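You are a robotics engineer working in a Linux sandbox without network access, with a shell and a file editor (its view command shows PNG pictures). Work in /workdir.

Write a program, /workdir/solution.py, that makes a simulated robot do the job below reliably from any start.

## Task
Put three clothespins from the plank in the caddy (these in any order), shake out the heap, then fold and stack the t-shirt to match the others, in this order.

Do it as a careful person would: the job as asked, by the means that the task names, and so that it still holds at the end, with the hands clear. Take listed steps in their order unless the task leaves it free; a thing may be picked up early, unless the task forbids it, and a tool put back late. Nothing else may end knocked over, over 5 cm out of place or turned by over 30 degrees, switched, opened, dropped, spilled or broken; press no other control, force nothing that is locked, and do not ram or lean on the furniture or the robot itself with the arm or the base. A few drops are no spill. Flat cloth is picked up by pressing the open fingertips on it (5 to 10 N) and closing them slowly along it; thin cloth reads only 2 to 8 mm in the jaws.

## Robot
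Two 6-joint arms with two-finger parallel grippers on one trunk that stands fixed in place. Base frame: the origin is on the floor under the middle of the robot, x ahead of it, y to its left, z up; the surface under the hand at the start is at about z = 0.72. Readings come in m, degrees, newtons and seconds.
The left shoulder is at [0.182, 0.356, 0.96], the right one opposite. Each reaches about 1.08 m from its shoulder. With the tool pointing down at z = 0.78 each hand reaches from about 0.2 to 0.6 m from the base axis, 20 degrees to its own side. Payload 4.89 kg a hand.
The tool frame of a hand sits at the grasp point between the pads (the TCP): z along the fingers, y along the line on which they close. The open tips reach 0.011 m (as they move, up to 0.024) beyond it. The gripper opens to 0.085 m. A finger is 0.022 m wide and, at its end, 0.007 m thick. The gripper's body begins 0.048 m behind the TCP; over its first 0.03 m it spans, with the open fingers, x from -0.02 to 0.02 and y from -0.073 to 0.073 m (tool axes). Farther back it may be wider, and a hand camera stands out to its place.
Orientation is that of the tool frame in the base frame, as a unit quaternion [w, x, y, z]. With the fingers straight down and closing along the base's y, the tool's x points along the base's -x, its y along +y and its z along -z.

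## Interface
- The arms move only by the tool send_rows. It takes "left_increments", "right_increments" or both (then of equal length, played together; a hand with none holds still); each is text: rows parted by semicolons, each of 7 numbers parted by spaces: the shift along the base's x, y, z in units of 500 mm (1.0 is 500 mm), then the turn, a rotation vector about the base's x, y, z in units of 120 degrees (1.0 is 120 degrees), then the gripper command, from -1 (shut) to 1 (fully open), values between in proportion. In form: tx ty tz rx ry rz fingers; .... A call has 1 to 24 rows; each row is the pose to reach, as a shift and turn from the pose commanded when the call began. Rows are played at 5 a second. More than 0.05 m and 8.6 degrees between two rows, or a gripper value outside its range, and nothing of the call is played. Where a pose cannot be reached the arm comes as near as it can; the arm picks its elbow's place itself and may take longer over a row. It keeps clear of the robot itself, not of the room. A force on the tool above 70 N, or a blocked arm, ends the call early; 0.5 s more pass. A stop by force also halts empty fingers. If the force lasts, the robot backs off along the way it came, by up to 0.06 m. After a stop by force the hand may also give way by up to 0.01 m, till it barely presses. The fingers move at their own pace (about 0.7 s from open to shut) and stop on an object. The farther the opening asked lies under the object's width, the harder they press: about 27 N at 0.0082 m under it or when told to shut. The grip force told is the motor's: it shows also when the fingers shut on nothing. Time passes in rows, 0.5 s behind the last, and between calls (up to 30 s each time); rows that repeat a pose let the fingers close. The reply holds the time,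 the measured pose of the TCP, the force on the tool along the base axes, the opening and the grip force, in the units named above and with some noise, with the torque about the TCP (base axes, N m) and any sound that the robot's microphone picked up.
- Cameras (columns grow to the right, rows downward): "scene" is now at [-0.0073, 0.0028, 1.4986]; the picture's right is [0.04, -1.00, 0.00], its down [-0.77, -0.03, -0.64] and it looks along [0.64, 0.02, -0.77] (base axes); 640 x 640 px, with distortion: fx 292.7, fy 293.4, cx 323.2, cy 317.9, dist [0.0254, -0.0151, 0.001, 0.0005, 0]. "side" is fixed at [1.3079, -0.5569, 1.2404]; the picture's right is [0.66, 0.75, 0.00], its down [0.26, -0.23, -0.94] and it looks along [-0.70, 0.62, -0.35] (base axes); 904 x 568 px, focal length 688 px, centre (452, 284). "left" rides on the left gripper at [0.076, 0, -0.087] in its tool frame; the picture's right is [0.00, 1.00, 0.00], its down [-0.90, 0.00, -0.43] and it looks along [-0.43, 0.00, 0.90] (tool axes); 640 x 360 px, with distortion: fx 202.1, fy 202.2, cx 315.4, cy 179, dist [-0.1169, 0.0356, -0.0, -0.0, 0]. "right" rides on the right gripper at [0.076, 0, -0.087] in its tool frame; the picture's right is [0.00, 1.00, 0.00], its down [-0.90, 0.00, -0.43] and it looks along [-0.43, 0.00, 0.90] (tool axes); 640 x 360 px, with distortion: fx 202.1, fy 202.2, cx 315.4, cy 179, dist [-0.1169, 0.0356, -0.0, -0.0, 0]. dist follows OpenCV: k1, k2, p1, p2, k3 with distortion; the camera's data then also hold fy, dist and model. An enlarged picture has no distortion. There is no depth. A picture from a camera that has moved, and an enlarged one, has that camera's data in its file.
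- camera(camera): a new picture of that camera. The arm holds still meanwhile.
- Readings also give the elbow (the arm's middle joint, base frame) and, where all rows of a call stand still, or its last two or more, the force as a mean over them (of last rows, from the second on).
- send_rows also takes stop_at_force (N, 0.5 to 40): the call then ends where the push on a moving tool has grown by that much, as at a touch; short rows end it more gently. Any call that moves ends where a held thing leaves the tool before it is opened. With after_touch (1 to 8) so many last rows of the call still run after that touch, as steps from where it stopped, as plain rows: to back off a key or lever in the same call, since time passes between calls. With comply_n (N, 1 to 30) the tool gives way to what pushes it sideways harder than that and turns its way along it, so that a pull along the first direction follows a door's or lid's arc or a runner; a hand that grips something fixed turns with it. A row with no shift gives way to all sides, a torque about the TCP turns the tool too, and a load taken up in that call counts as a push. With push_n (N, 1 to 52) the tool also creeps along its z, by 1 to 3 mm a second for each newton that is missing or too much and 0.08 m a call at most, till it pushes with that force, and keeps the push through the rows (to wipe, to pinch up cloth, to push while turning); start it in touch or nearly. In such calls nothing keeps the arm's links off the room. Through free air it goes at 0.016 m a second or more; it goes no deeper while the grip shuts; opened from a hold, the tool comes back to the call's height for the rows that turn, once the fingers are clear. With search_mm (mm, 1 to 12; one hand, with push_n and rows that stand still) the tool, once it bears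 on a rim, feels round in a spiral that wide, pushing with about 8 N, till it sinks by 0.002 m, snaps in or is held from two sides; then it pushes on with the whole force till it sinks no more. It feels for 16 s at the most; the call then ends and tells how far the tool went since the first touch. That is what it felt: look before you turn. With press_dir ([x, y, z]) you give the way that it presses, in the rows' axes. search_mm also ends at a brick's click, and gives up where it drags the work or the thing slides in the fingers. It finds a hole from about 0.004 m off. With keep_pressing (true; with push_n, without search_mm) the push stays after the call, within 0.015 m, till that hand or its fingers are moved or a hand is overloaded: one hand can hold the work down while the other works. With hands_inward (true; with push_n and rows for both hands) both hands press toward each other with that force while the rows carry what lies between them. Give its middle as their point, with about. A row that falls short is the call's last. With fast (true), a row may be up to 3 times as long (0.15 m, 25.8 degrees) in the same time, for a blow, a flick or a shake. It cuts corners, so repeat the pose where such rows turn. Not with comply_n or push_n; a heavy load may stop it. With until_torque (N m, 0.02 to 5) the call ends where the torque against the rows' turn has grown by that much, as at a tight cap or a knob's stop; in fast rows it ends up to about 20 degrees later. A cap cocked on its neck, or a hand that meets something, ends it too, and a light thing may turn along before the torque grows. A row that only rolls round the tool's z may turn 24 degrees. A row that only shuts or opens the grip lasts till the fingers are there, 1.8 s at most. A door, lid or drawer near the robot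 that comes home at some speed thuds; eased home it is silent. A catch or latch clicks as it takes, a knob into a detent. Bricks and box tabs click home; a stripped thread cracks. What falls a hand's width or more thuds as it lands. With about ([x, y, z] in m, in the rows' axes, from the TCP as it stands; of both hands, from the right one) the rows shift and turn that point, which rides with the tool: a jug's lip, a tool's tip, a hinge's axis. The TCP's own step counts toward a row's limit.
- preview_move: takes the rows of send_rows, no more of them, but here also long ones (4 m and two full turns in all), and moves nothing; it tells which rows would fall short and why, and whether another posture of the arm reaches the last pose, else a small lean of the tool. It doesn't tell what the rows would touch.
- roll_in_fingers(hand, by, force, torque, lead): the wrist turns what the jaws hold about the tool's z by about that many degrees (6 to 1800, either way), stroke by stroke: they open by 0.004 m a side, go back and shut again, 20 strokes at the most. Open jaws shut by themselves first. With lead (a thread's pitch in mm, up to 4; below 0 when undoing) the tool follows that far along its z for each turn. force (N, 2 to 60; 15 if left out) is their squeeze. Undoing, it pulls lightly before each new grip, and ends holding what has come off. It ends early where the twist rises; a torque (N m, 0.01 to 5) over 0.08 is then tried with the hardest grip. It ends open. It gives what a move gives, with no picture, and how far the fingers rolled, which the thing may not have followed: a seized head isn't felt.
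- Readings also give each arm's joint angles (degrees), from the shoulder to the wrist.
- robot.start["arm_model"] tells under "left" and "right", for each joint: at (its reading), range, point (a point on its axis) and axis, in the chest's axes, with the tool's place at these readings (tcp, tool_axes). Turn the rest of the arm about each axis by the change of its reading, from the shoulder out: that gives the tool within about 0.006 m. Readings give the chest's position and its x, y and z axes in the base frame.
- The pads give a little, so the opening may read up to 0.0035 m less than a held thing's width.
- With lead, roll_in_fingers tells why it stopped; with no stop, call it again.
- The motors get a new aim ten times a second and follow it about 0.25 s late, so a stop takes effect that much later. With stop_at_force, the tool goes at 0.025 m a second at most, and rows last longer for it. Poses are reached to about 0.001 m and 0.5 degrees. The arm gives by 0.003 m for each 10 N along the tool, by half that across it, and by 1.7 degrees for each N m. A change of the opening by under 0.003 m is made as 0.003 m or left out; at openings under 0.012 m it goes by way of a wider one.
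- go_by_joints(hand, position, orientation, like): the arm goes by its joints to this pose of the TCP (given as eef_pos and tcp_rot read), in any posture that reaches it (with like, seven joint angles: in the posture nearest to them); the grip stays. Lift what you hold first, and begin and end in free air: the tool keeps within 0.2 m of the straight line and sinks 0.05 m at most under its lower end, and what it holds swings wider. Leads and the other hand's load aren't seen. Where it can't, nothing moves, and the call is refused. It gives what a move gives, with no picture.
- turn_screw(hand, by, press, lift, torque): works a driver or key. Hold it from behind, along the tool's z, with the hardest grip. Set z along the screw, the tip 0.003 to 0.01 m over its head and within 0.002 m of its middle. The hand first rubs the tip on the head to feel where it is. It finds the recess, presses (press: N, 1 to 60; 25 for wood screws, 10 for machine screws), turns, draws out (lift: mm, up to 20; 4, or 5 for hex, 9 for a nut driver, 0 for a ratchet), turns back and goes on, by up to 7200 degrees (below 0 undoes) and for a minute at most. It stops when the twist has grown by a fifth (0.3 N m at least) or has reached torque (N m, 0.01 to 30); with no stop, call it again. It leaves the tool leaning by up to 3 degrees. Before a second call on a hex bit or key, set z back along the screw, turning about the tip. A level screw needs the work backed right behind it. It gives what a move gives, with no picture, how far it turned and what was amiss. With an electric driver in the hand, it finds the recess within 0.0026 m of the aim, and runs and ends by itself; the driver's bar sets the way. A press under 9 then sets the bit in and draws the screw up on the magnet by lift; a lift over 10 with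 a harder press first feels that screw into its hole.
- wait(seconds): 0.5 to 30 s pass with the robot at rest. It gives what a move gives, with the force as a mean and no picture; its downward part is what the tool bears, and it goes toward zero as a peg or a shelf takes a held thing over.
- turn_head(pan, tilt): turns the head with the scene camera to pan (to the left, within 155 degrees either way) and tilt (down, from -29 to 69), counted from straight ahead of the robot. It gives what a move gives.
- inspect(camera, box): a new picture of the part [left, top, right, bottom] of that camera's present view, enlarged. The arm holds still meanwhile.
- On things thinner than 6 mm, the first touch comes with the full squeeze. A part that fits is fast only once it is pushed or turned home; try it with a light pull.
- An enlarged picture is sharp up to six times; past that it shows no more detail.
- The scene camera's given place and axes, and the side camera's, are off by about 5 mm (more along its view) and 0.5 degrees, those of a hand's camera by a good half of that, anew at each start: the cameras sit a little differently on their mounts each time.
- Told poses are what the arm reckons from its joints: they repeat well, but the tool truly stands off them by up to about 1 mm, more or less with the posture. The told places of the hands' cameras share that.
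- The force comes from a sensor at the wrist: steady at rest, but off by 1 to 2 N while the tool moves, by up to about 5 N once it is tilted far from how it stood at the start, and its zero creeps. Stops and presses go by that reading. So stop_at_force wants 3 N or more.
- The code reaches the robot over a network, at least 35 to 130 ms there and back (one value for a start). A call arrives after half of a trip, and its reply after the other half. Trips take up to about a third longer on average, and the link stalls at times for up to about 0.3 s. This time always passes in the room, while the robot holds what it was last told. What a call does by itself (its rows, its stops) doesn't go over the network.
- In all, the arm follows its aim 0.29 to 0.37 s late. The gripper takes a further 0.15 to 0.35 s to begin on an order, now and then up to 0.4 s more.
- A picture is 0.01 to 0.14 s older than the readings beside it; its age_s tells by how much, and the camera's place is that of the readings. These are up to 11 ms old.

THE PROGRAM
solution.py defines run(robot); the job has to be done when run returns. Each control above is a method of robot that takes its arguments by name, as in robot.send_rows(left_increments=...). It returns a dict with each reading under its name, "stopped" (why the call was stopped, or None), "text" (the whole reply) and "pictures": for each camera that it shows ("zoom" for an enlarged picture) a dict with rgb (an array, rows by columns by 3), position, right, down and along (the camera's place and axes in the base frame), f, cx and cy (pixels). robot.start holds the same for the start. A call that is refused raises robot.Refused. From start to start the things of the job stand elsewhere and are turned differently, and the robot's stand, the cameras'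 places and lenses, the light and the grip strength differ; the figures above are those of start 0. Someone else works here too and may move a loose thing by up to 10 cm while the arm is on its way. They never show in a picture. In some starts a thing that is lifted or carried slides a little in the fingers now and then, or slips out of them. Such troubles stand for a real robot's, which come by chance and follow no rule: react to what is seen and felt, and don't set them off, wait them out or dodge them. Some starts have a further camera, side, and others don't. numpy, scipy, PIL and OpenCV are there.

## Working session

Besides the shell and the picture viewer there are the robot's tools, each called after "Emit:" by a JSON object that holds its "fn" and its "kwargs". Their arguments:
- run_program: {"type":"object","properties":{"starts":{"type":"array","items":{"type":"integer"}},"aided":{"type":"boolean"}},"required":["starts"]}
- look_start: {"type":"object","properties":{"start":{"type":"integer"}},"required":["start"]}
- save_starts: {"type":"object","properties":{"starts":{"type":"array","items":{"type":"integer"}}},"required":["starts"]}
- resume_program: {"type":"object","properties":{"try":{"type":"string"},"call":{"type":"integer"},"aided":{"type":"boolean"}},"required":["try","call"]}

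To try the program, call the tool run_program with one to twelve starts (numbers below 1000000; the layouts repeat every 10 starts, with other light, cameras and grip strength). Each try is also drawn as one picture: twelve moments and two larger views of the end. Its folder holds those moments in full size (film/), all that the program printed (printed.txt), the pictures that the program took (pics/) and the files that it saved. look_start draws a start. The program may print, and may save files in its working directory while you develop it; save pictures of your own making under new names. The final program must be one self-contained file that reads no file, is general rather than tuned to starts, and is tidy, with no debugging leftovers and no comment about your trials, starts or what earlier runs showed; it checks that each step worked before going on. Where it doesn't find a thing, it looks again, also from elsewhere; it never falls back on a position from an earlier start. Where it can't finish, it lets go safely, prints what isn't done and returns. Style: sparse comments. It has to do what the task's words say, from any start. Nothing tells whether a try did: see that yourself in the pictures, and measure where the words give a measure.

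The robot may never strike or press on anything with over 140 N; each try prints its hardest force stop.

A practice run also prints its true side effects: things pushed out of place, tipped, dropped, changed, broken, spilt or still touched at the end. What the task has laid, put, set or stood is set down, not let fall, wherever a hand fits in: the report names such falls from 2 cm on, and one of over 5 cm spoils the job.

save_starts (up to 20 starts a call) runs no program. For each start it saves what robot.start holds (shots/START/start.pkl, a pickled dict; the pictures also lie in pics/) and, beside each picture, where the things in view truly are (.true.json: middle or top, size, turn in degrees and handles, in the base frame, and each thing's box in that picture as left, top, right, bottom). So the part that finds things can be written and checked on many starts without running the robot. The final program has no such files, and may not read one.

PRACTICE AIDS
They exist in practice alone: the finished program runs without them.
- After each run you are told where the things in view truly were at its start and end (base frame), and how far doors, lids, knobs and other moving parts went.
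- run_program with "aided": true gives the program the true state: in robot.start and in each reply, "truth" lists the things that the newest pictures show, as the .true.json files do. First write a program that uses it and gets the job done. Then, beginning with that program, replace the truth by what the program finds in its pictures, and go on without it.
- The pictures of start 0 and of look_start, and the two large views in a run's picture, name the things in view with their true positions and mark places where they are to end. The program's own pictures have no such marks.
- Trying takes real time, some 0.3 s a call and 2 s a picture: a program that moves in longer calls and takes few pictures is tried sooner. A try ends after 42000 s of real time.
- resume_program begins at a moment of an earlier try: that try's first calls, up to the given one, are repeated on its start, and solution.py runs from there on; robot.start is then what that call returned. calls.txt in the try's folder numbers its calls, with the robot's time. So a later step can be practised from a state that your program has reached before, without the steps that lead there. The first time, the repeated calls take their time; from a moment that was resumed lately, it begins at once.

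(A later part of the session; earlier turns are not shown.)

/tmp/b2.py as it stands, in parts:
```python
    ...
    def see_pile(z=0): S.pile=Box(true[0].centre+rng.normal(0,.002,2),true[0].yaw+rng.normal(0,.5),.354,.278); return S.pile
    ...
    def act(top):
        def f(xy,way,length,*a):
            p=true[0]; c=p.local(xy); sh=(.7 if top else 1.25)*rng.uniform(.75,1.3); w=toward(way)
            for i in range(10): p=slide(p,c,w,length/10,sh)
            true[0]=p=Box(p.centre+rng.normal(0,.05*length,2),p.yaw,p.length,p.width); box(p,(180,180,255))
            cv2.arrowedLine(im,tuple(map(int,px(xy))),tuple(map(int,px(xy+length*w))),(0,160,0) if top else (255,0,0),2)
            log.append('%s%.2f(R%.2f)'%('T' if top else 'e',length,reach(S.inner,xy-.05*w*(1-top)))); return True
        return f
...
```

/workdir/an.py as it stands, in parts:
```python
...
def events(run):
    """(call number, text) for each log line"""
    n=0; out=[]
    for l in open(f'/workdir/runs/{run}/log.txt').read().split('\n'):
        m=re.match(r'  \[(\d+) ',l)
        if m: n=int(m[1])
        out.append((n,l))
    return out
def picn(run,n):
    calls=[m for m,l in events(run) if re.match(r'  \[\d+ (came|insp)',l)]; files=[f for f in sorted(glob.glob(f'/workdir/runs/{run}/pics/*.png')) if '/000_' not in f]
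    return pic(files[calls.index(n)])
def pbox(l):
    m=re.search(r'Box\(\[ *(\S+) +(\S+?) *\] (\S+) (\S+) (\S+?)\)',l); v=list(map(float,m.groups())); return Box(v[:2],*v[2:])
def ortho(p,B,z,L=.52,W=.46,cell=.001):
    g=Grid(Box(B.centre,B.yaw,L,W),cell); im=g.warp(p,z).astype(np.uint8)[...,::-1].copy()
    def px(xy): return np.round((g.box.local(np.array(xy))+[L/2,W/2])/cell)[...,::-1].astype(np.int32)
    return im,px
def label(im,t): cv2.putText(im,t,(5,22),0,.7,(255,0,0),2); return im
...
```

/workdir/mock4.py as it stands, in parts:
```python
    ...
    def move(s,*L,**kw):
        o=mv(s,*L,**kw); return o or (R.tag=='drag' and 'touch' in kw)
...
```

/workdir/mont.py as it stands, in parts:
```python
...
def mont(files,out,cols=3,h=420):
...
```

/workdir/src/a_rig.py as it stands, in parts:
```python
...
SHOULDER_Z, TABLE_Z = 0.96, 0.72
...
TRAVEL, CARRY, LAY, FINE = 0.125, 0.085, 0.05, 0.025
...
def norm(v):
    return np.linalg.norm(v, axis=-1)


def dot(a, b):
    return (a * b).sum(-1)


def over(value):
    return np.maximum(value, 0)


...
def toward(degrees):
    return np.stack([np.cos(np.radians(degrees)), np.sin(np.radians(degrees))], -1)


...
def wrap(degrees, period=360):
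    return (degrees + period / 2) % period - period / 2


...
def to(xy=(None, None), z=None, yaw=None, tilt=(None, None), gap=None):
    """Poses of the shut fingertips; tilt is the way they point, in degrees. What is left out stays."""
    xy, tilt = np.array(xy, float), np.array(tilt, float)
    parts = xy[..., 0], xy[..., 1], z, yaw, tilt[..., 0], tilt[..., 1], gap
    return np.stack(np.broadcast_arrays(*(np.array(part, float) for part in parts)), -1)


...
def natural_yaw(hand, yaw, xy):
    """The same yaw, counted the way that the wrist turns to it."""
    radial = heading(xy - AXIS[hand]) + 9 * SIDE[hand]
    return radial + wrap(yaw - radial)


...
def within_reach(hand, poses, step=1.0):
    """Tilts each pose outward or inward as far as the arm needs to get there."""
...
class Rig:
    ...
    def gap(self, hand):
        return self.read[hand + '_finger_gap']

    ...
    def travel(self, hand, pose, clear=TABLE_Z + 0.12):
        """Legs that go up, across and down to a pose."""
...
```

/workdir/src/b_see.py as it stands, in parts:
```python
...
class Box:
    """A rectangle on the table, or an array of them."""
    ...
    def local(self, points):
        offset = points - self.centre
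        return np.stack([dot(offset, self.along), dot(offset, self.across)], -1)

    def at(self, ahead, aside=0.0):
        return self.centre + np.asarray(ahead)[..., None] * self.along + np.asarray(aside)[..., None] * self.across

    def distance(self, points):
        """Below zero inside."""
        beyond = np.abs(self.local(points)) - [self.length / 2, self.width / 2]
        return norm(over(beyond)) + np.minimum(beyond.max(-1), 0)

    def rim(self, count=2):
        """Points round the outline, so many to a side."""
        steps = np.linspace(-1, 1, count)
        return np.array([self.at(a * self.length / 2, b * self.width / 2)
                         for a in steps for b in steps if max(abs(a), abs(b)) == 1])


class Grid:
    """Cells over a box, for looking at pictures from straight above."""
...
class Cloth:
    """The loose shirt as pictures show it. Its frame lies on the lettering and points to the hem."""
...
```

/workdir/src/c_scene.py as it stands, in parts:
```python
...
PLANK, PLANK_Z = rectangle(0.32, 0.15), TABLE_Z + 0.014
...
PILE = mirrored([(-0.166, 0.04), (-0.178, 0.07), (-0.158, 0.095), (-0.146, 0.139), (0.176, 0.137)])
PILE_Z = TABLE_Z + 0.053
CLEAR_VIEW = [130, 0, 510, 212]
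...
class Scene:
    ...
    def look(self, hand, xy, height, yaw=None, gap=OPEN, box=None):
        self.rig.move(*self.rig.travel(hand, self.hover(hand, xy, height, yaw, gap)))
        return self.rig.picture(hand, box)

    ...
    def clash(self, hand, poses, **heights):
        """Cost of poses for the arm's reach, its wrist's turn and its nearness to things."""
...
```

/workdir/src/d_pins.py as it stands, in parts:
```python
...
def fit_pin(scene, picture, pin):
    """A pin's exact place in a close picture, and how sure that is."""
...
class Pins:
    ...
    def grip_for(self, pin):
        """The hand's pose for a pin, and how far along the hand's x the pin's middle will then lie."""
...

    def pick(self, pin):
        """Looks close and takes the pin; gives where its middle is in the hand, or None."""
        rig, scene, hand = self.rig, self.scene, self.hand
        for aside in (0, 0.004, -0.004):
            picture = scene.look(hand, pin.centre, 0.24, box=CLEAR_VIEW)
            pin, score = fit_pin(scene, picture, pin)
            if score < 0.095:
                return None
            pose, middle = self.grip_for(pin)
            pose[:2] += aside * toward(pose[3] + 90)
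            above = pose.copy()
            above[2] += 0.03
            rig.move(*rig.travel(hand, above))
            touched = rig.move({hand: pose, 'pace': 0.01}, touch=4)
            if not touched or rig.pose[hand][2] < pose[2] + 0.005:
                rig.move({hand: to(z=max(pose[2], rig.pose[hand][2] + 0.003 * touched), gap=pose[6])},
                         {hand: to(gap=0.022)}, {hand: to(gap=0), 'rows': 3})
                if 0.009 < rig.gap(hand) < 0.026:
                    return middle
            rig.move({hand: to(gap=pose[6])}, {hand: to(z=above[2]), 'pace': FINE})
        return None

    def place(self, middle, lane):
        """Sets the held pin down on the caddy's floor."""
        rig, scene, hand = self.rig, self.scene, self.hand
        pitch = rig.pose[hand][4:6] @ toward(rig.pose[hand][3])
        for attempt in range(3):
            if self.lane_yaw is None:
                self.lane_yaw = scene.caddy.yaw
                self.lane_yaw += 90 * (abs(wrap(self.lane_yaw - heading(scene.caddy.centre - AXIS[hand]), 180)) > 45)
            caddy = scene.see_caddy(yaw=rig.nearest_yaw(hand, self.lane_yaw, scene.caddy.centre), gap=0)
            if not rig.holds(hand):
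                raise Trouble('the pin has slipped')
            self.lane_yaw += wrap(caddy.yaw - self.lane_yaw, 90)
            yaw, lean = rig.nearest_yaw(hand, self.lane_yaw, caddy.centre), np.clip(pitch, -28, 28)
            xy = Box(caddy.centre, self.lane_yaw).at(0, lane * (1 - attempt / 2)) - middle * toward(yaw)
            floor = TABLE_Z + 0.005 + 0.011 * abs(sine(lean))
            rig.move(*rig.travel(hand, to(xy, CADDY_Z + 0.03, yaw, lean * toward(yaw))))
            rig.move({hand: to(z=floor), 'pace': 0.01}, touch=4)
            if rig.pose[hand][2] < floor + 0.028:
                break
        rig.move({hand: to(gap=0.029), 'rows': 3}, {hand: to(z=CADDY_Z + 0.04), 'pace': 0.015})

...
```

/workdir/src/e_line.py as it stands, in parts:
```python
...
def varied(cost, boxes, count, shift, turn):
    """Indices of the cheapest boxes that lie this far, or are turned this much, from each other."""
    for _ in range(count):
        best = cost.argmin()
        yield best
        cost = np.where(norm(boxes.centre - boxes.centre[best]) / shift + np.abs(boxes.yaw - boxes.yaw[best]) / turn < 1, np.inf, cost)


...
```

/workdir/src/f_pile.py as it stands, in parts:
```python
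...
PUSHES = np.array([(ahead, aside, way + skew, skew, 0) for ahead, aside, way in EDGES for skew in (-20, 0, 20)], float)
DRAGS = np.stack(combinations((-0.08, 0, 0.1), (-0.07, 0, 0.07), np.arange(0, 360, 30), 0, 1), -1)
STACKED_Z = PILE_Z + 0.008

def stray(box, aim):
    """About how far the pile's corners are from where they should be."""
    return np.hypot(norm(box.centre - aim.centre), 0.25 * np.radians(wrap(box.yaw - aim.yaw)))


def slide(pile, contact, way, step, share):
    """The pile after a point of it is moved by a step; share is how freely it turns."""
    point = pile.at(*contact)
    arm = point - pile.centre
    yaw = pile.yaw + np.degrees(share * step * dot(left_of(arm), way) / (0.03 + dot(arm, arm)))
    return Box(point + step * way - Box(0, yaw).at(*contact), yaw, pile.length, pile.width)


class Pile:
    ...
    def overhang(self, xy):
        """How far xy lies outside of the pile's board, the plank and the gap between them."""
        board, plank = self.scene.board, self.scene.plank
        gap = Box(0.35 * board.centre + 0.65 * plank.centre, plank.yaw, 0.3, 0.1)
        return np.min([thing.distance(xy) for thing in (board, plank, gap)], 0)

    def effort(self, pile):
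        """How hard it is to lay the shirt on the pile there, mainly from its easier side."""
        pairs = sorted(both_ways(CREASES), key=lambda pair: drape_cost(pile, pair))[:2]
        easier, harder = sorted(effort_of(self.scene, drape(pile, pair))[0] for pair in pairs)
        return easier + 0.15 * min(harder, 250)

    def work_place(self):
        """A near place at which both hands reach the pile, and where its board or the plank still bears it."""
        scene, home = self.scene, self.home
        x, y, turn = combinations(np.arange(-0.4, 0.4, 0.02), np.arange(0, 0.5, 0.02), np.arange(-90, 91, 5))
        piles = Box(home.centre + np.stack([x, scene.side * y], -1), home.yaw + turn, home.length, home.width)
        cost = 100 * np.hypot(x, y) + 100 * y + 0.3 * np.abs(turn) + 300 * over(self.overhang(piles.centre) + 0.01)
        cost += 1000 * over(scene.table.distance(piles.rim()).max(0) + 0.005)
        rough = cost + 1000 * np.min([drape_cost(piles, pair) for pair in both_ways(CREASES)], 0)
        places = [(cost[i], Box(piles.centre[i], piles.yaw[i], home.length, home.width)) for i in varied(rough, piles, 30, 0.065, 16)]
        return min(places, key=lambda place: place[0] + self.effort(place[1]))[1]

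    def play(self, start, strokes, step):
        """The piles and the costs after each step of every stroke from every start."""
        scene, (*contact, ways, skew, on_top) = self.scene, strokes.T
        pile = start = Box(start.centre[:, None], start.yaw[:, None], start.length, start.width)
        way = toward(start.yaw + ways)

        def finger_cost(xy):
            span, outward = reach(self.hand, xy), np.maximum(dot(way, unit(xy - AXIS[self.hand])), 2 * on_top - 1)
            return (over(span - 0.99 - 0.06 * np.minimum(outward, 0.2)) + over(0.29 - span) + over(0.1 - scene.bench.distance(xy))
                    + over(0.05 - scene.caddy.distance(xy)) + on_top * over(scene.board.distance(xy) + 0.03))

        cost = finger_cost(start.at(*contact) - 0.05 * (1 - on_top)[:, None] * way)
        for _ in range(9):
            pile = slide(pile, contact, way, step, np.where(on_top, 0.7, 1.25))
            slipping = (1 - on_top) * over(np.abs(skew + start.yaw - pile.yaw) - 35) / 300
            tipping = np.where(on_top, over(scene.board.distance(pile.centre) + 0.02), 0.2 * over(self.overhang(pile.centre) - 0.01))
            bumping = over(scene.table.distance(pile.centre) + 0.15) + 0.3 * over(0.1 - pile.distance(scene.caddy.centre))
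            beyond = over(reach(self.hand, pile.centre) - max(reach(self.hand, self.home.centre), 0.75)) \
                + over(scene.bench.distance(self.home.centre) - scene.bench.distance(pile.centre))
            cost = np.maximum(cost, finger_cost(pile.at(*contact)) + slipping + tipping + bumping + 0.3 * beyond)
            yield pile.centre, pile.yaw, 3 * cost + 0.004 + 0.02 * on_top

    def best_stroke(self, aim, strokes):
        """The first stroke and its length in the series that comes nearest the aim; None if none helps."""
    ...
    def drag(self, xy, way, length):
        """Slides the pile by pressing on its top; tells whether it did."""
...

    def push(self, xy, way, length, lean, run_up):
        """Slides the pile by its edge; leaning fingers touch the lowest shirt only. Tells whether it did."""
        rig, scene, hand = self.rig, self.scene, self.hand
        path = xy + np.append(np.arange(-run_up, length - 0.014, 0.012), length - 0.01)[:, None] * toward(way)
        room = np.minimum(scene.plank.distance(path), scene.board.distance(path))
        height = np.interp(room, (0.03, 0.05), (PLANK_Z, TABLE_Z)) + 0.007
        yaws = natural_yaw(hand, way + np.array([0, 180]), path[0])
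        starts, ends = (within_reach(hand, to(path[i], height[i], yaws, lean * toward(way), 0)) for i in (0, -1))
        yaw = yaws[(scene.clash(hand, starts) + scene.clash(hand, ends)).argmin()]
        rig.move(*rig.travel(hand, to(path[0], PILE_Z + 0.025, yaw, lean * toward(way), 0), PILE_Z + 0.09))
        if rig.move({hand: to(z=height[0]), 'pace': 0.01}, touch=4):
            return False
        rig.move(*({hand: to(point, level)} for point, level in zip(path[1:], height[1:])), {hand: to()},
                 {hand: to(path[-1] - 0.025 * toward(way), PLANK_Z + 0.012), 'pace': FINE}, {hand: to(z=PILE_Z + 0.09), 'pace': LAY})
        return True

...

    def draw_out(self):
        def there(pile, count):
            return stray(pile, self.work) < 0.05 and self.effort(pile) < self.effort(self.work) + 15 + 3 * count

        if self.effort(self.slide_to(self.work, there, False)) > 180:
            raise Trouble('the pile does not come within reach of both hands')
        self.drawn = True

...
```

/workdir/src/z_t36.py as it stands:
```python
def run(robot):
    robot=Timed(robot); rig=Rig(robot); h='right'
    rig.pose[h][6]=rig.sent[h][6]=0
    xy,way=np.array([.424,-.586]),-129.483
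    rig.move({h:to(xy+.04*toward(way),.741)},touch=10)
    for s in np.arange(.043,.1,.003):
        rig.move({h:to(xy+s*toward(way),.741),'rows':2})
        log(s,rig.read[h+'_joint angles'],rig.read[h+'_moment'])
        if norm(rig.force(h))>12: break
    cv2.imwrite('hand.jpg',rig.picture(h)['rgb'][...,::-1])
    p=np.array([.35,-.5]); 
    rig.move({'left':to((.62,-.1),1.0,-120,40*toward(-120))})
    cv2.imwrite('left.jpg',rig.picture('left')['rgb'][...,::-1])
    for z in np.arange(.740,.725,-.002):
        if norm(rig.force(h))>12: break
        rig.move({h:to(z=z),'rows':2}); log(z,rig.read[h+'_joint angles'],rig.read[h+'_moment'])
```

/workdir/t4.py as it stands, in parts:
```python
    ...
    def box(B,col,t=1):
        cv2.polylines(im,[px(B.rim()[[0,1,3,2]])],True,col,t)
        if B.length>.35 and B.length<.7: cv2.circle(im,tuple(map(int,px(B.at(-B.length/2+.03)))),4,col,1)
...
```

View /workdir/v/m.jpg

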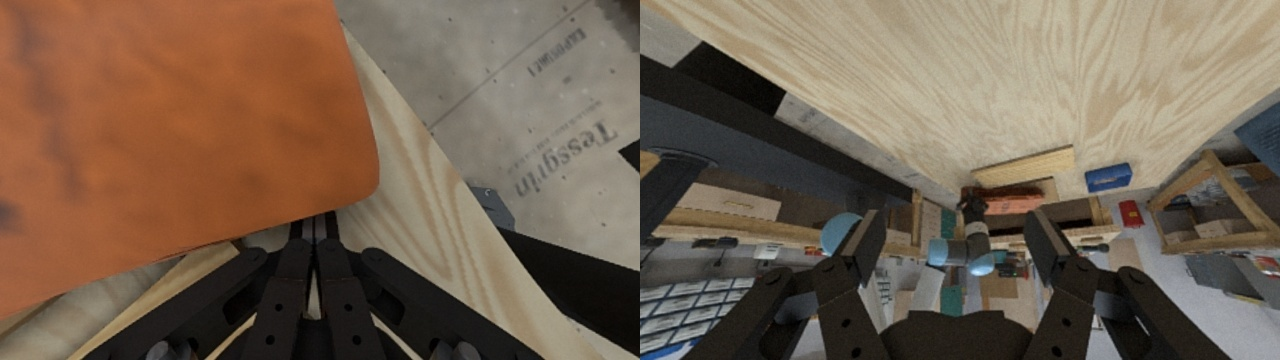

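```bash
cd /workdir && rm src/z_t36.py && mkdir -p old/src4 && cp src/*.py old/src4/ && python3 - <<'E'
import re
p='src/f_pile.py'; s=open(p).read()
def rep(a,b):
    global s
    assert s.count(a)==1,a
    s=s.replace(a,b)
rep('''    def effort(self, pile):
''','''    def lap(self, pile):
        """How far the pile still reaches onto its board; once off it, it would catch on the board's edge."""
        board = self.scene.board
        return -np.minimum(np.min([pile.distance(corner) for corner in board.rim()], 0), board.distance(pile.rim()).min(0))

    def effort(self, pile):
''')
rep('''cost += 1000 * over(scene.table.distance(piles.rim()).max(0) + 0.005)''','''cost += 1000 * over(scene.table.distance(piles.rim()).max(0) + 0.005) + 2500 * over(0.05 - self.lap(piles))''')
rep("varied(rough, piles, 30, 0.065, 16)","varied(rough, piles, 30, 0.045, 12)")
rep("over(0.1 - scene.bench.distance(xy))","over(0.135 - scene.bench.distance(xy))")
rep("for _ in range(9):","for _ in range(7):")
rep('''0.2 * over(self.overhang(pile.centre) - 0.01))
''','''0.2 * over(self.overhang(pile.centre) - 0.01))
            tipping += 0.5 * over(0.04 - self.lap(pile))
''')
i=s.index('    def push(self'); j=s.index('    def draw_out')
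s=s[:i]+'''    def push(self, xy, way, length, lean):
        """Slides the pile by its edge, with the fingers leaning away from what lies on top; tells whether it did."""
        rig, scene, hand = self.rig, self.scene, self.hand
        path = xy + np.linspace(-RUN_UP, length - 0.01, int(length / 0.015) + 4)[:, None] * toward(way)
        room = np.minimum(scene.plank.distance(path), scene.board.distance(path))
        height = np.maximum.accumulate(np.interp(room, (0.03, 0.05), (PLANK_Z, TABLE_Z))) + 0.007
        yaws = natural_yaw(hand, way + np.array([0, 180]), path[0])
        cost = np.max([scene.clash(hand, within_reach(hand, to(path[i], height[i], yaws, lean * toward(way), 0)), pile=0) for i in (0, -1)], 0)
        if cost.min() > 60:
            return False
        rig.move(*rig.travel(hand, to(path[0], PILE_Z + 0.06, yaws[cost.argmin()], lean * toward(way), 0), PILE_Z + 0.09))
        if rig.move({hand: to(z=height[0]), 'pace': 0.01}, touch=4):
            return False
        jammed = rig.move(*({hand: to(point, level)} for point, level in zip(path[1:], height[1:])), touch=11)
        rig.move({hand: to(rig.pose[hand][:2] - 0.025 * toward(way), PLANK_Z + 0.012), 'pace': FINE}, {hand: to(z=PILE_Z + 0.09), 'pace': LAY})
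        return not jammed

    def slide_to(self, aim, there, stacked):
        """Stroke by stroke, with a look after each, until there(pile, strokes so far)."""
        scene, strokes = self.scene, PUSHES if stacked else np.vstack([PUSHES, DRAGS])
        for count in itertools.count():
            pile = scene.see_pile(z=STACKED_Z) if stacked else scene.see_pile()
            best = count < 16 and not there(pile, count) and self.best_stroke(aim, strokes)
            if not best:
                return pile
            (*contact, way, _, on_top), length = best
            xy, way = pile.at(*contact), pile.yaw + way
            if self.drag(xy, way, length) if on_top else self.push(xy, way, length, 8 * stacked):
                scene.pile = slide(pile, contact, toward(way), length, 1)
            else:
                strokes = strokes[norm(strokes[:, :2] - contact) > 0.01]

'''+s[j:]
rep("STACKED_Z = PILE_Z + 0.008","RUN_UP, STACKED_Z = 0.045, PILE_Z + 0.008")
rep("start.at(*contact) - 0.05 * (1","start.at(*contact) - RUN_UP * (1")
rep('''            return stray(pile, self.work) < 0.05 and self.effort(pile) < self.effort(self.work) + 15 + 3 * count''',
'''            return stray(pile, self.work) < 0.05 and self.lap(pile) > 0.025 and self.effort(pile) < self.effort(self.work) + 15 + 3 * count''')
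open(p,'w').write(s)

p='src/d_pins.py'; s=open(p).read()
i=s.index('    def pick(self'); j=s.index('    def place(self')
s=s[:i]+'''    def draw_clear(self, pin):
        """Draws a pin that lies too close to something away from it, with the fingertips on its top."""
        rig, scene, hand = self.rig, self.scene, self.hand
        ends = pin.centre + 0.02 * toward(np.arange(0, 360, 30))
        room = [thing.distance(ends) for thing in (scene.plank, scene.board, scene.caddy)] + [-scene.table.distance(ends) - 0.03]
        end = ends[np.min(room, 0).argmax()]
        rig.move(*rig.travel(hand, to(pin.centre, TABLE_Z + 0.04, gap=0), TABLE_Z + 0.05))
        if not rig.move({hand: to(z=TABLE_Z + 0.008), 'pace': 0.008}, touch=3):
            return pin
        rig.move({hand: to(), 'rows': 3}, {hand: to(end), 'pace': 0.004}, press=4)
        return Box(end, pin.yaw, pin.length, pin.width)

    def pick(self, pin):
        """Looks close and takes the pin; gives where its middle is in the hand, or None."""
        rig, scene, hand = self.rig, self.scene, self.hand
        for aside in (0, 0.003, -0.003):
            picture = scene.look(hand, pin.centre, 0.24, box=CLEAR_VIEW)
            pin, score = fit_pin(scene, picture, pin)
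            if score < 0.095:
                return None
            pose, middle = self.grip_for(pin)
            pose[:2] += aside * toward(pose[3] + 90)
            above = pose.copy()
            above[2] += 0.03
            rig.move(*rig.travel(hand, above))
            touched = rig.move({hand: pose, 'pace': 0.01}, touch=4)
            blocked = touched and rig.pose[hand][2] > pose[2] + 0.006
            if not blocked:
                rig.move({hand: to(z=max(pose[2], rig.pose[hand][2] + 0.003 * touched), gap=pose[6])},
                         {hand: to(gap=0.022)}, {hand: to(gap=0), 'rows': 3})
                if 0.009 < rig.gap(hand) < 0.026:
                    return middle
            rig.move({hand: to(gap=pose[6])}, {hand: to(z=above[2]), 'pace': FINE})
            if blocked and score > 0.12 and scene.plank.distance(pin.centre) > 0.004:
                pin = self.draw_clear(pin)
        return None

'''+s[j:]
open(p,'w').write(s)
E
sed -i 's/reach(S.inner,xy-.05\*w\*(1-top))/reach(S.inner,xy-.045*w*(1-top))/' /tmp/b2.py; OMP_NUM_THREADS=1 python3 /tmp/b2.py 1; cat /tmp/a1.py
```

```text
0 work [0.673 0.432] 54.0 effort 56 over 0.017 3.1s
    T0.14(R0.92) e0.10(R0.80) e0.14(R0.79) e0.14(R0.94) e0.11(R0.90) e0.03(R0.78) stray 0.003 3.7s
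    e0.14(R0.53) e0.14(R0.45) e0.10(R0.58) e0.07(R0.79) stray 0.034 1.0s
1 work [0.718 0.372] 55.0 effort 24 over -0.023 3.8s
    T0.14(R0.74) e0.14(R0.75) e0.08(R0.90) e0.07(R0.89) stray 0.030 2.3s
    e0.14(R0.49) e0.14(R0.85) e0.08(R0.69) stray 0.045 0.6s
2 work [0.731 0.213] -81.0 effort 17 over -0.071 3.7s
    T0.12(R0.91) e0.14(R0.91) e0.14(R0.94) e0.08(R0.62) e0.10(R0.86) e0.05(R0.81) stray 0.004 3.4s
    e0.10(R0.58) e0.12(R0.87) e0.08(R0.52) e0.14(R0.88) e0.05(R0.83) e0.06(R0.56) stray 0.038 1.3s
3 work [ 0.648 -0.51 ] 108.0 effort 38 over -0.057 3.7s
    T0.14(R0.65) e0.14(R0.51) e0.14(R0.43) e0.09(R0.40) stray 0.045 3.2s
    e0.14(R0.67) e0.14(R0.53) e0.06(R0.75) e0.04(R0.49) e0.09(R0.43) stray 0.028 1.0s
4 work [0.725 0.343] 51.0 effort 24 over -0.022 3.8s
    T0.14(R0.80) e0.14(R0.81) e0.14(R0.93) e0.12(R0.86) stray 0.028 2.5s
    e0.14(R0.57) e0.10(R0.53) e0.10(R0.80) e0.05(R0.74) the pile is not back in its place stray 0.046 0.8s
5 work [0.71 0.35] 50.0 effort 23 over -0.020 3.8s
    T0.14(R0.82) e0.14(R0.90) e0.14(R0.94) e0.12(R0.90) e0.10(R0.42) e0.05(R0.86) stray 0.018 3.5s
    e0.14(R0.44) e0.14(R0.59) e0.08(R0.77) e0.08(R0.86) stray 0.034 0.9s
6 work [ 0.554 -0.56 ] 116.0 effort 91 over -0.021 3.7s
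    T0.14(R0.61) e0.14(R0.59) e0.12(R0.76) e0.03(R0.37) e0.02(R0.63) stray 0.005 3.4s
    e0.14(R0.60) e0.14(R0.46) e0.12(R0.51) e0.06(R0.34) e0.03(R0.34) stray 0.024 1.0s
7 work [0.68 0.34] 57.0 effort 22 over -0.022 3.7s
    T0.14(R0.69) e0.08(R0.93) e0.02(R0.51) e0.13(R0.93) stray 0.027 1.9s
    e0.08(R0.79) e0.12(R0.41) e0.05(R0.54) e0.06(R0.74) the pile is not back in its place stray 0.039 0.7s
8 work [0.637 0.49 ] -89.0 effort 54 over 0.044 3.7s
    T0.14(R0.89) T0.14(R0.90) e0.14(R0.93) e0.10(R0.58) e0.08(R0.71) e0.14(R0.91) stray 0.024 4.0s
    e0.14(R0.40) e0.14(R0.47) e0.14(R0.61) e0.06(R0.89) e0.04(R0.93) e0.11(R0.90) stray 0.016 1.2s
9 work [0.672 0.341] 58.0 effort 18 over -0.063 3.7s
    T0.14(R0.70) e0.10(R0.92) e0.08(R0.83) e0.05(R0.72) stray 0.023 2.5s
    e0.14(R0.57) e0.12(R0.45) e0.13(R0.75) stray 0.020 0.7s
exec(open('/workdir/an.py').read())
ims=[]
for k in sys.argv[2:]:
    run='%s_start%s'%(sys.argv[1],k); ev=events(run)
    i=[j for j,(n,l) in enumerate(ev) if l.startswith('> push_home')][0]
    nb,B=[(n,pbox(l)) for n,l in ev[:i] if l.startswith('< see_pile')][-1]
    na=[n for n,l in ev[i:] if ' came ' in l][0]
    if k==sys.argv[2]: im,px=ortho(picn(run,nb),B,PILE_Z); cv2.polylines(im,[px(B.at(*PILE.T))],True,(0,255,0),1); ims.append(label(im,'before'))
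    im,px=ortho(picn(run,na),B,PILE_Z+.012); cv2.polylines(im,[px(B.at(*PILE.T))],True,(0,255,0),1); ims.append(label(im,k))
mont(ims,'v/m.jpg',5,400)
```

View /workdir/v/m.jpg

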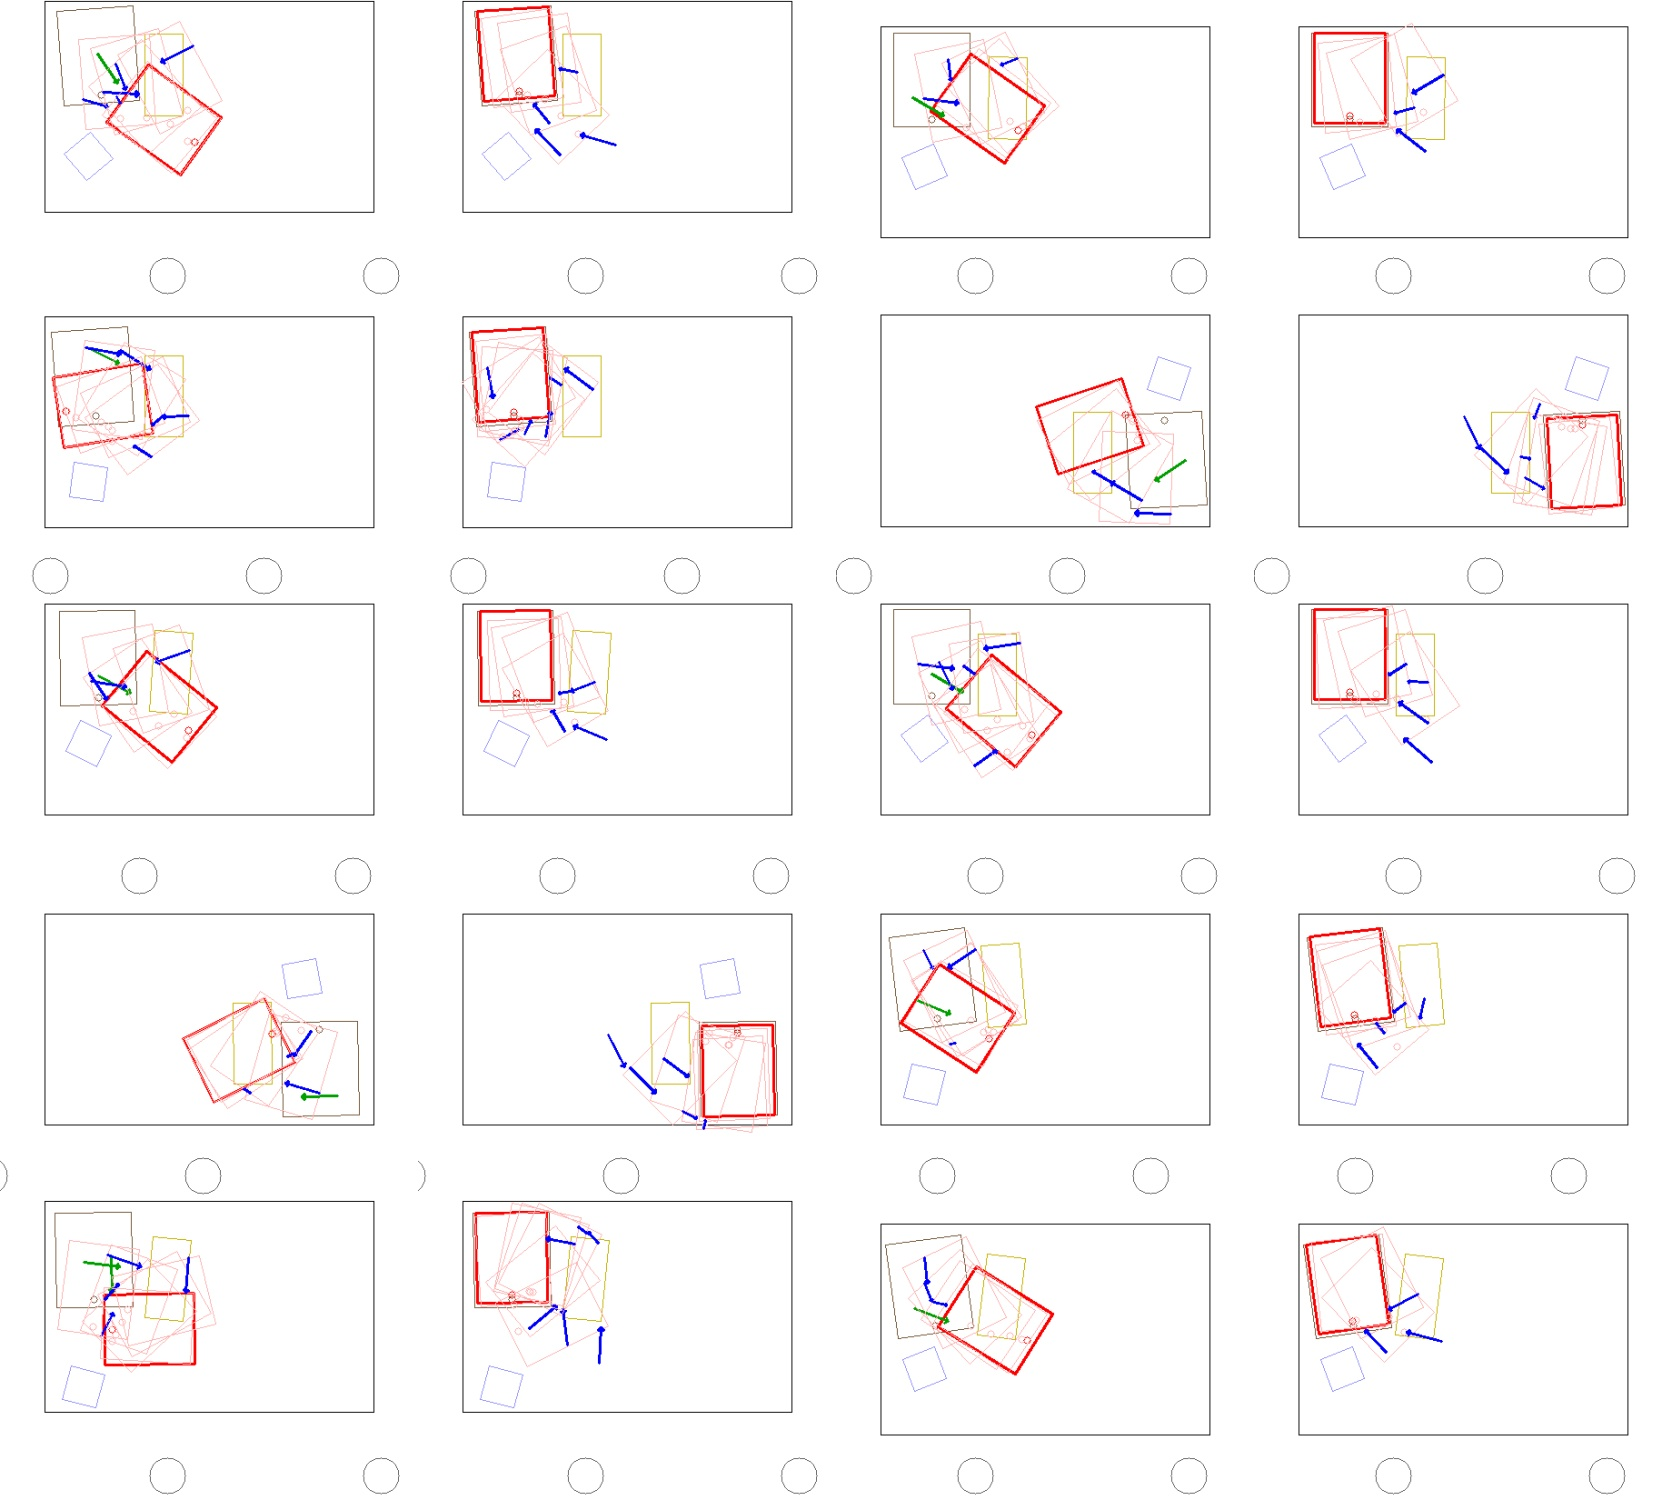

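```bash
cd /workdir && python3 - <<'E'
p='src/f_pile.py'; s=open(p).read()
def rep(a,b):
    global s
    assert s.count(a)==1,a
    s=s.replace(a,b)
rep('''        board = self.scene.board
        return -np.minimum(np.min([pile.distance(corner) for corner in board.rim()], 0), board.distance(pile.rim()).min(0))
''','''        board = self.scene.board
        sides = [side for box in (pile, board) for side in (box.length * box.along, box.width * box.across)]
        return np.min([sum(np.abs(dot(side, way)) for side in sides) / 2 - np.abs(dot(pile.centre - board.centre, way))
                       for way in map(unit, sides)], 0)
''')
rep("0.3 * np.abs(turn) + 300 * over(self.overhang","0.5 * np.abs(turn) + 600 * over(self.overhang")
rep("2500 * over(0.05 - self.lap(piles))","2000 * over(0.045 - self.lap(piles))")
rep("over(0.04 - self.lap(pile))","over(0.035 - self.lap(pile))")
open(p,'w').write(s)
E
(OMP_NUM_THREADS=1 python3 /tmp/b2.py 2 > /tmp/o2.txt &); OMP_NUM_THREADS=1 python3 /tmp/b2.py 1; sleep 5; grep -v work /tmp/o2.txt
```

```text
0 work [0.733 0.352] 44.0 effort 29 over 0.008 3.2s
    T0.14(R0.84) T0.10(R0.93) e0.14(R0.75) e0.12(R0.90) stray 0.017 2.5s
    e0.14(R0.59) e0.14(R0.61) e0.14(R0.80) e0.05(R0.84) e0.02(R0.71) stray 0.004 0.8s
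1 work [0.718 0.372] 55.0 effort 24 over -0.023 3.2s
    T0.14(R0.74) e0.08(R0.62) e0.14(R0.91) stray 0.047 1.7s
    e0.14(R0.80) e0.14(R0.43) e0.14(R0.74) stray 0.012 0.5s
2 work [0.751 0.193] 69.0 effort 26 over -0.089 3.1s
    T0.14(R0.71) e0.08(R0.93) e0.08(R0.84) e0.14(R0.82) stray 0.028 1.9s
    e0.12(R0.91) e0.14(R0.56) e0.10(R0.86) e0.06(R0.59) e0.02(R0.78) stray 0.008 0.6s
3 work [ 0.688 -0.49 ] 113.0 effort 34 over -0.017 3.2s
    T0.12(R0.53) e0.14(R0.54) e0.14(R0.57) e0.12(R0.35) stray 0.026 2.8s
    e0.14(R0.76) e0.14(R0.72) e0.14(R0.47) e0.07(R0.74) e0.05(R0.31) stray 0.007 0.9s
4 work [0.745 0.323] 46.0 effort 24 over -0.043 3.2s
    T0.14(R0.90) e0.14(R0.83) e0.12(R0.96) e0.12(R0.90) stray 0.017 2.1s
    e0.14(R0.59) e0.14(R0.61) e0.06(R0.88) e0.03(R0.83) e0.02(R0.84) stray 0.008 0.8s
5 work [0.71 0.35] 50.0 effort 23 over -0.020 3.1s
    T0.14(R0.92) e0.14(R0.84) e0.10(R0.94) e0.14(R0.92) e0.06(R0.94) stray 0.003 2.5s
    e0.14(R0.58) e0.12(R0.48) e0.10(R0.57) e0.12(R0.88) e0.02(R0.90) stray 0.007 0.8s
6 work [ 0.554 -0.56 ] 111.0 effort 81 over -0.021 3.1s
    T0.14(R0.62) e0.14(R0.56) e0.14(R0.76) e0.10(R0.44) stray 0.032 2.3s
    e0.14(R0.60) e0.14(R0.52) e0.14(R0.53) e0.04(R0.55) stray 0.009 0.7s
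7 work [0.68 0.32] 47.0 effort 23 over -0.020 3.1s
    T0.12(R0.70) e0.10(R0.93) e0.14(R0.93) stray 0.021 1.2s
    e0.12(R0.45) e0.08(R0.49) e0.12(R0.80) stray 0.008 0.3s
8 work [0.717 0.37 ] 46.0 effort 28 over -0.016 3.2s
    T0.14(R0.90) e0.14(R0.87) e0.14(R0.97) e0.14(R0.91) e0.04(R0.87) stray 0.006 2.7s
    e0.14(R0.51) e0.14(R0.81) e0.14(R0.76) e0.06(R0.57) e0.04(R0.66) e0.02(R0.98) e0.01(R0.72) stray 0.007 0.9s
9 work [0.732 0.361] 53.0 effort 24 over -0.036 3.1s
    T0.14(R0.70) e0.08(R0.59) e0.14(R0.90) e0.02(R0.61) stray 0.013 1.8s
    e0.14(R0.49) e0.14(R0.79) e0.08(R0.75) stray 0.015 0.5s
    T0.14(R0.91) e0.14(R0.86) e0.08(R0.95) e0.14(R0.92) e0.05(R0.84) stray 0.015 2.4s
    e0.14(R0.58) e0.14(R0.64) e0.14(R0.83) e0.06(R0.83) stray 0.014 0.7s
    T0.14(R0.74) e0.14(R0.60) e0.12(R0.93) e0.12(R0.94) stray 0.028 1.9s
    e0.10(R0.57) e0.12(R0.48) e0.14(R0.80) e0.05(R0.83) stray 0.012 0.6s
    T0.14(R0.72) e0.10(R0.93) e0.08(R0.88) e0.06(R0.85) e0.10(R0.91) stray 0.002 2.1s
    e0.10(R0.55) e0.08(R0.98) e0.10(R0.65) e0.10(R0.85) stray 0.011 0.6s
    T0.12(R0.53) e0.14(R0.51) e0.14(R0.54) e0.13(R0.50) stray 0.019 2.8s
    e0.14(R0.78) e0.14(R0.61) e0.10(R0.62) e0.12(R0.47) e0.03(R0.74) stray 0.013 1.0s
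    T0.14(R0.90) e0.14(R0.81) e0.10(R0.94) e0.13(R0.90) stray 0.024 2.1s
    e0.14(R0.58) e0.14(R0.58) e0.13(R0.80) e0.02(R0.65) stray 0.002 0.7s
    T0.14(R0.91) e0.14(R0.86) e0.12(R0.93) e0.14(R0.91) stray 0.040 2.3s
    e0.14(R0.60) e0.14(R0.51) e0.08(R0.63) e0.08(R0.92) e0.02(R0.87) e0.02(R0.93) stray 0.004 0.8s
    T0.14(R0.62) e0.14(R0.56) e0.14(R0.79) e0.14(R0.41) e0.06(R0.67) stray 0.005 2.5s
    e0.14(R0.62) e0.14(R0.47) e0.12(R0.36) e0.10(R0.41) stray 0.003 0.8s
    T0.14(R0.78) e0.14(R0.95) e0.03(R0.54) e0.08(R0.84) stray 0.022 1.4s
    e0.14(R0.44) e0.09(R0.54) e0.06(R0.77) stray 0.013 0.3s
    T0.14(R0.83) e0.14(R0.84) e0.10(R0.96) e0.12(R0.91) e0.08(R0.89) stray 0.009 2.5s
    e0.14(R0.56) e0.14(R0.58) e0.12(R0.79) e0.08(R0.77) stray 0.016 0.7s
    T0.14(R0.70) e0.08(R0.63) e0.13(R0.89) stray 0.023 1.4s
    e0.14(R0.52) e0.10(R0.81) e0.12(R0.78) stray 0.020 0.5s
```

```bash
cd /workdir && cat > /tmp/a4.py <<'E'
exec(open('/workdir/an.py').read())
ims=[]
for k in sys.argv[2:]:
    run='%s_start%s'%(sys.argv[1],k); ev=events(run)
    I=[j for j,(n,l) in enumerate(ev) if l.startswith('< stack True')]
    if not I: print(k,'no stack'); continue
    for i in I:
        nb,B=[(n,pbox(l)) for n,l in ev[:i] if l.startswith('< see_pile')][-1]
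        na=[n for n,l in ev[i:] if ' came ' in l][0]
        for tag,n,z in ((k+'b',nb,PILE_Z),(k,na,STACKED_Z)):
            c=Cloth(Grid(B,.003,.15),[picn(run,n)],z); q=B.local(c.points)
            print(tag,'chest',c.chest and (B.local(c.chest.centre),round(wrap(c.chest.yaw-B.yaw,180),1)),'ext',q.min(0),q.max(0),'out %.3f'%B.distance(c.points).max())
        im,px=ortho(picn(run,na),B,STACKED_Z); cv2.polylines(im,[px(B.at(*PILE.T))],True,(0,255,0),1); ims.append(label(im,k))
mont(ims,'v/m.jpg',6,350)
E
python3 /tmp/a4.py 016 0 1 2 3 4 5 6 7 8 9 13 16
```

```text
0 no stack
1 no stack
2 no stack
3b chest None ext [-0.174 -0.139] [0.174 0.14 ] out 0.001
3 chest None ext [-0.174 -0.157] [0.216 0.14 ] out 0.039
4b chest (array([-0.011, -0.001]), np.float64(0.3)) ext [-0.174 -0.136] [0.171 0.14 ] out 0.001
4 chest (array([-0.013,  0.008]), np.float64(5.1)) ext [-0.186 -0.13 ] [0.204 0.158] out 0.027
5b chest (array([-0.013,  0.001]), np.float64(-0.3)) ext [-0.174 -0.259] [0.291 0.137] out 0.120
5 chest (array([-0.016,  0.011]), np.float64(4.3)) ext [-0.18  -0.256] [0.285 0.161] out 0.117
6b chest (array([-0.005, -0.003]), np.float64(-1.1)) ext [-0.207 -0.139] [0.174 0.17 ] out 0.031
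6 chest (array([-0.022,  0.015]), np.float64(0.6)) ext [-0.201 -0.136] [0.174 0.167] out 0.028
7b chest (array([-0.01 , -0.002]), np.float64(-0.2)) ext [-0.174 -0.139] [0.171 0.146] out 0.007
7 chest (array([-0.023,  0.015]), np.float64(0.2)) ext [-0.189 -0.136] [0.195 0.155] out 0.018
8 no stack
9b chest (array([-0.012, -0.005]), np.float64(0.6)) ext [-0.327 -0.289] [0.171 0.149] out 0.212
9 chest (array([-0.005, -0.016]), np.float64(-3.1)) ext [-0.177 -0.163] [0.21  0.149] out 0.033
13b chest (array([-0.01 , -0.001]), np.float64(-0.3)) ext [-0.189 -0.136] [0.174 0.191] out 0.052
13 chest (array([-0.008, -0.015]), np.float64(-0.5)) ext [-0.186 -0.16 ] [0.216 0.188] out 0.049
16b chest (array([-0.009, -0.004]), np.float64(-1.1)) ext [-0.174 -0.136] [0.171 0.158] out 0.019
16 chest (array([-0.023,  0.01 ]), np.float64(5.1)) ext [-0.192 -0.133] [0.189 0.158] out 0.019
```

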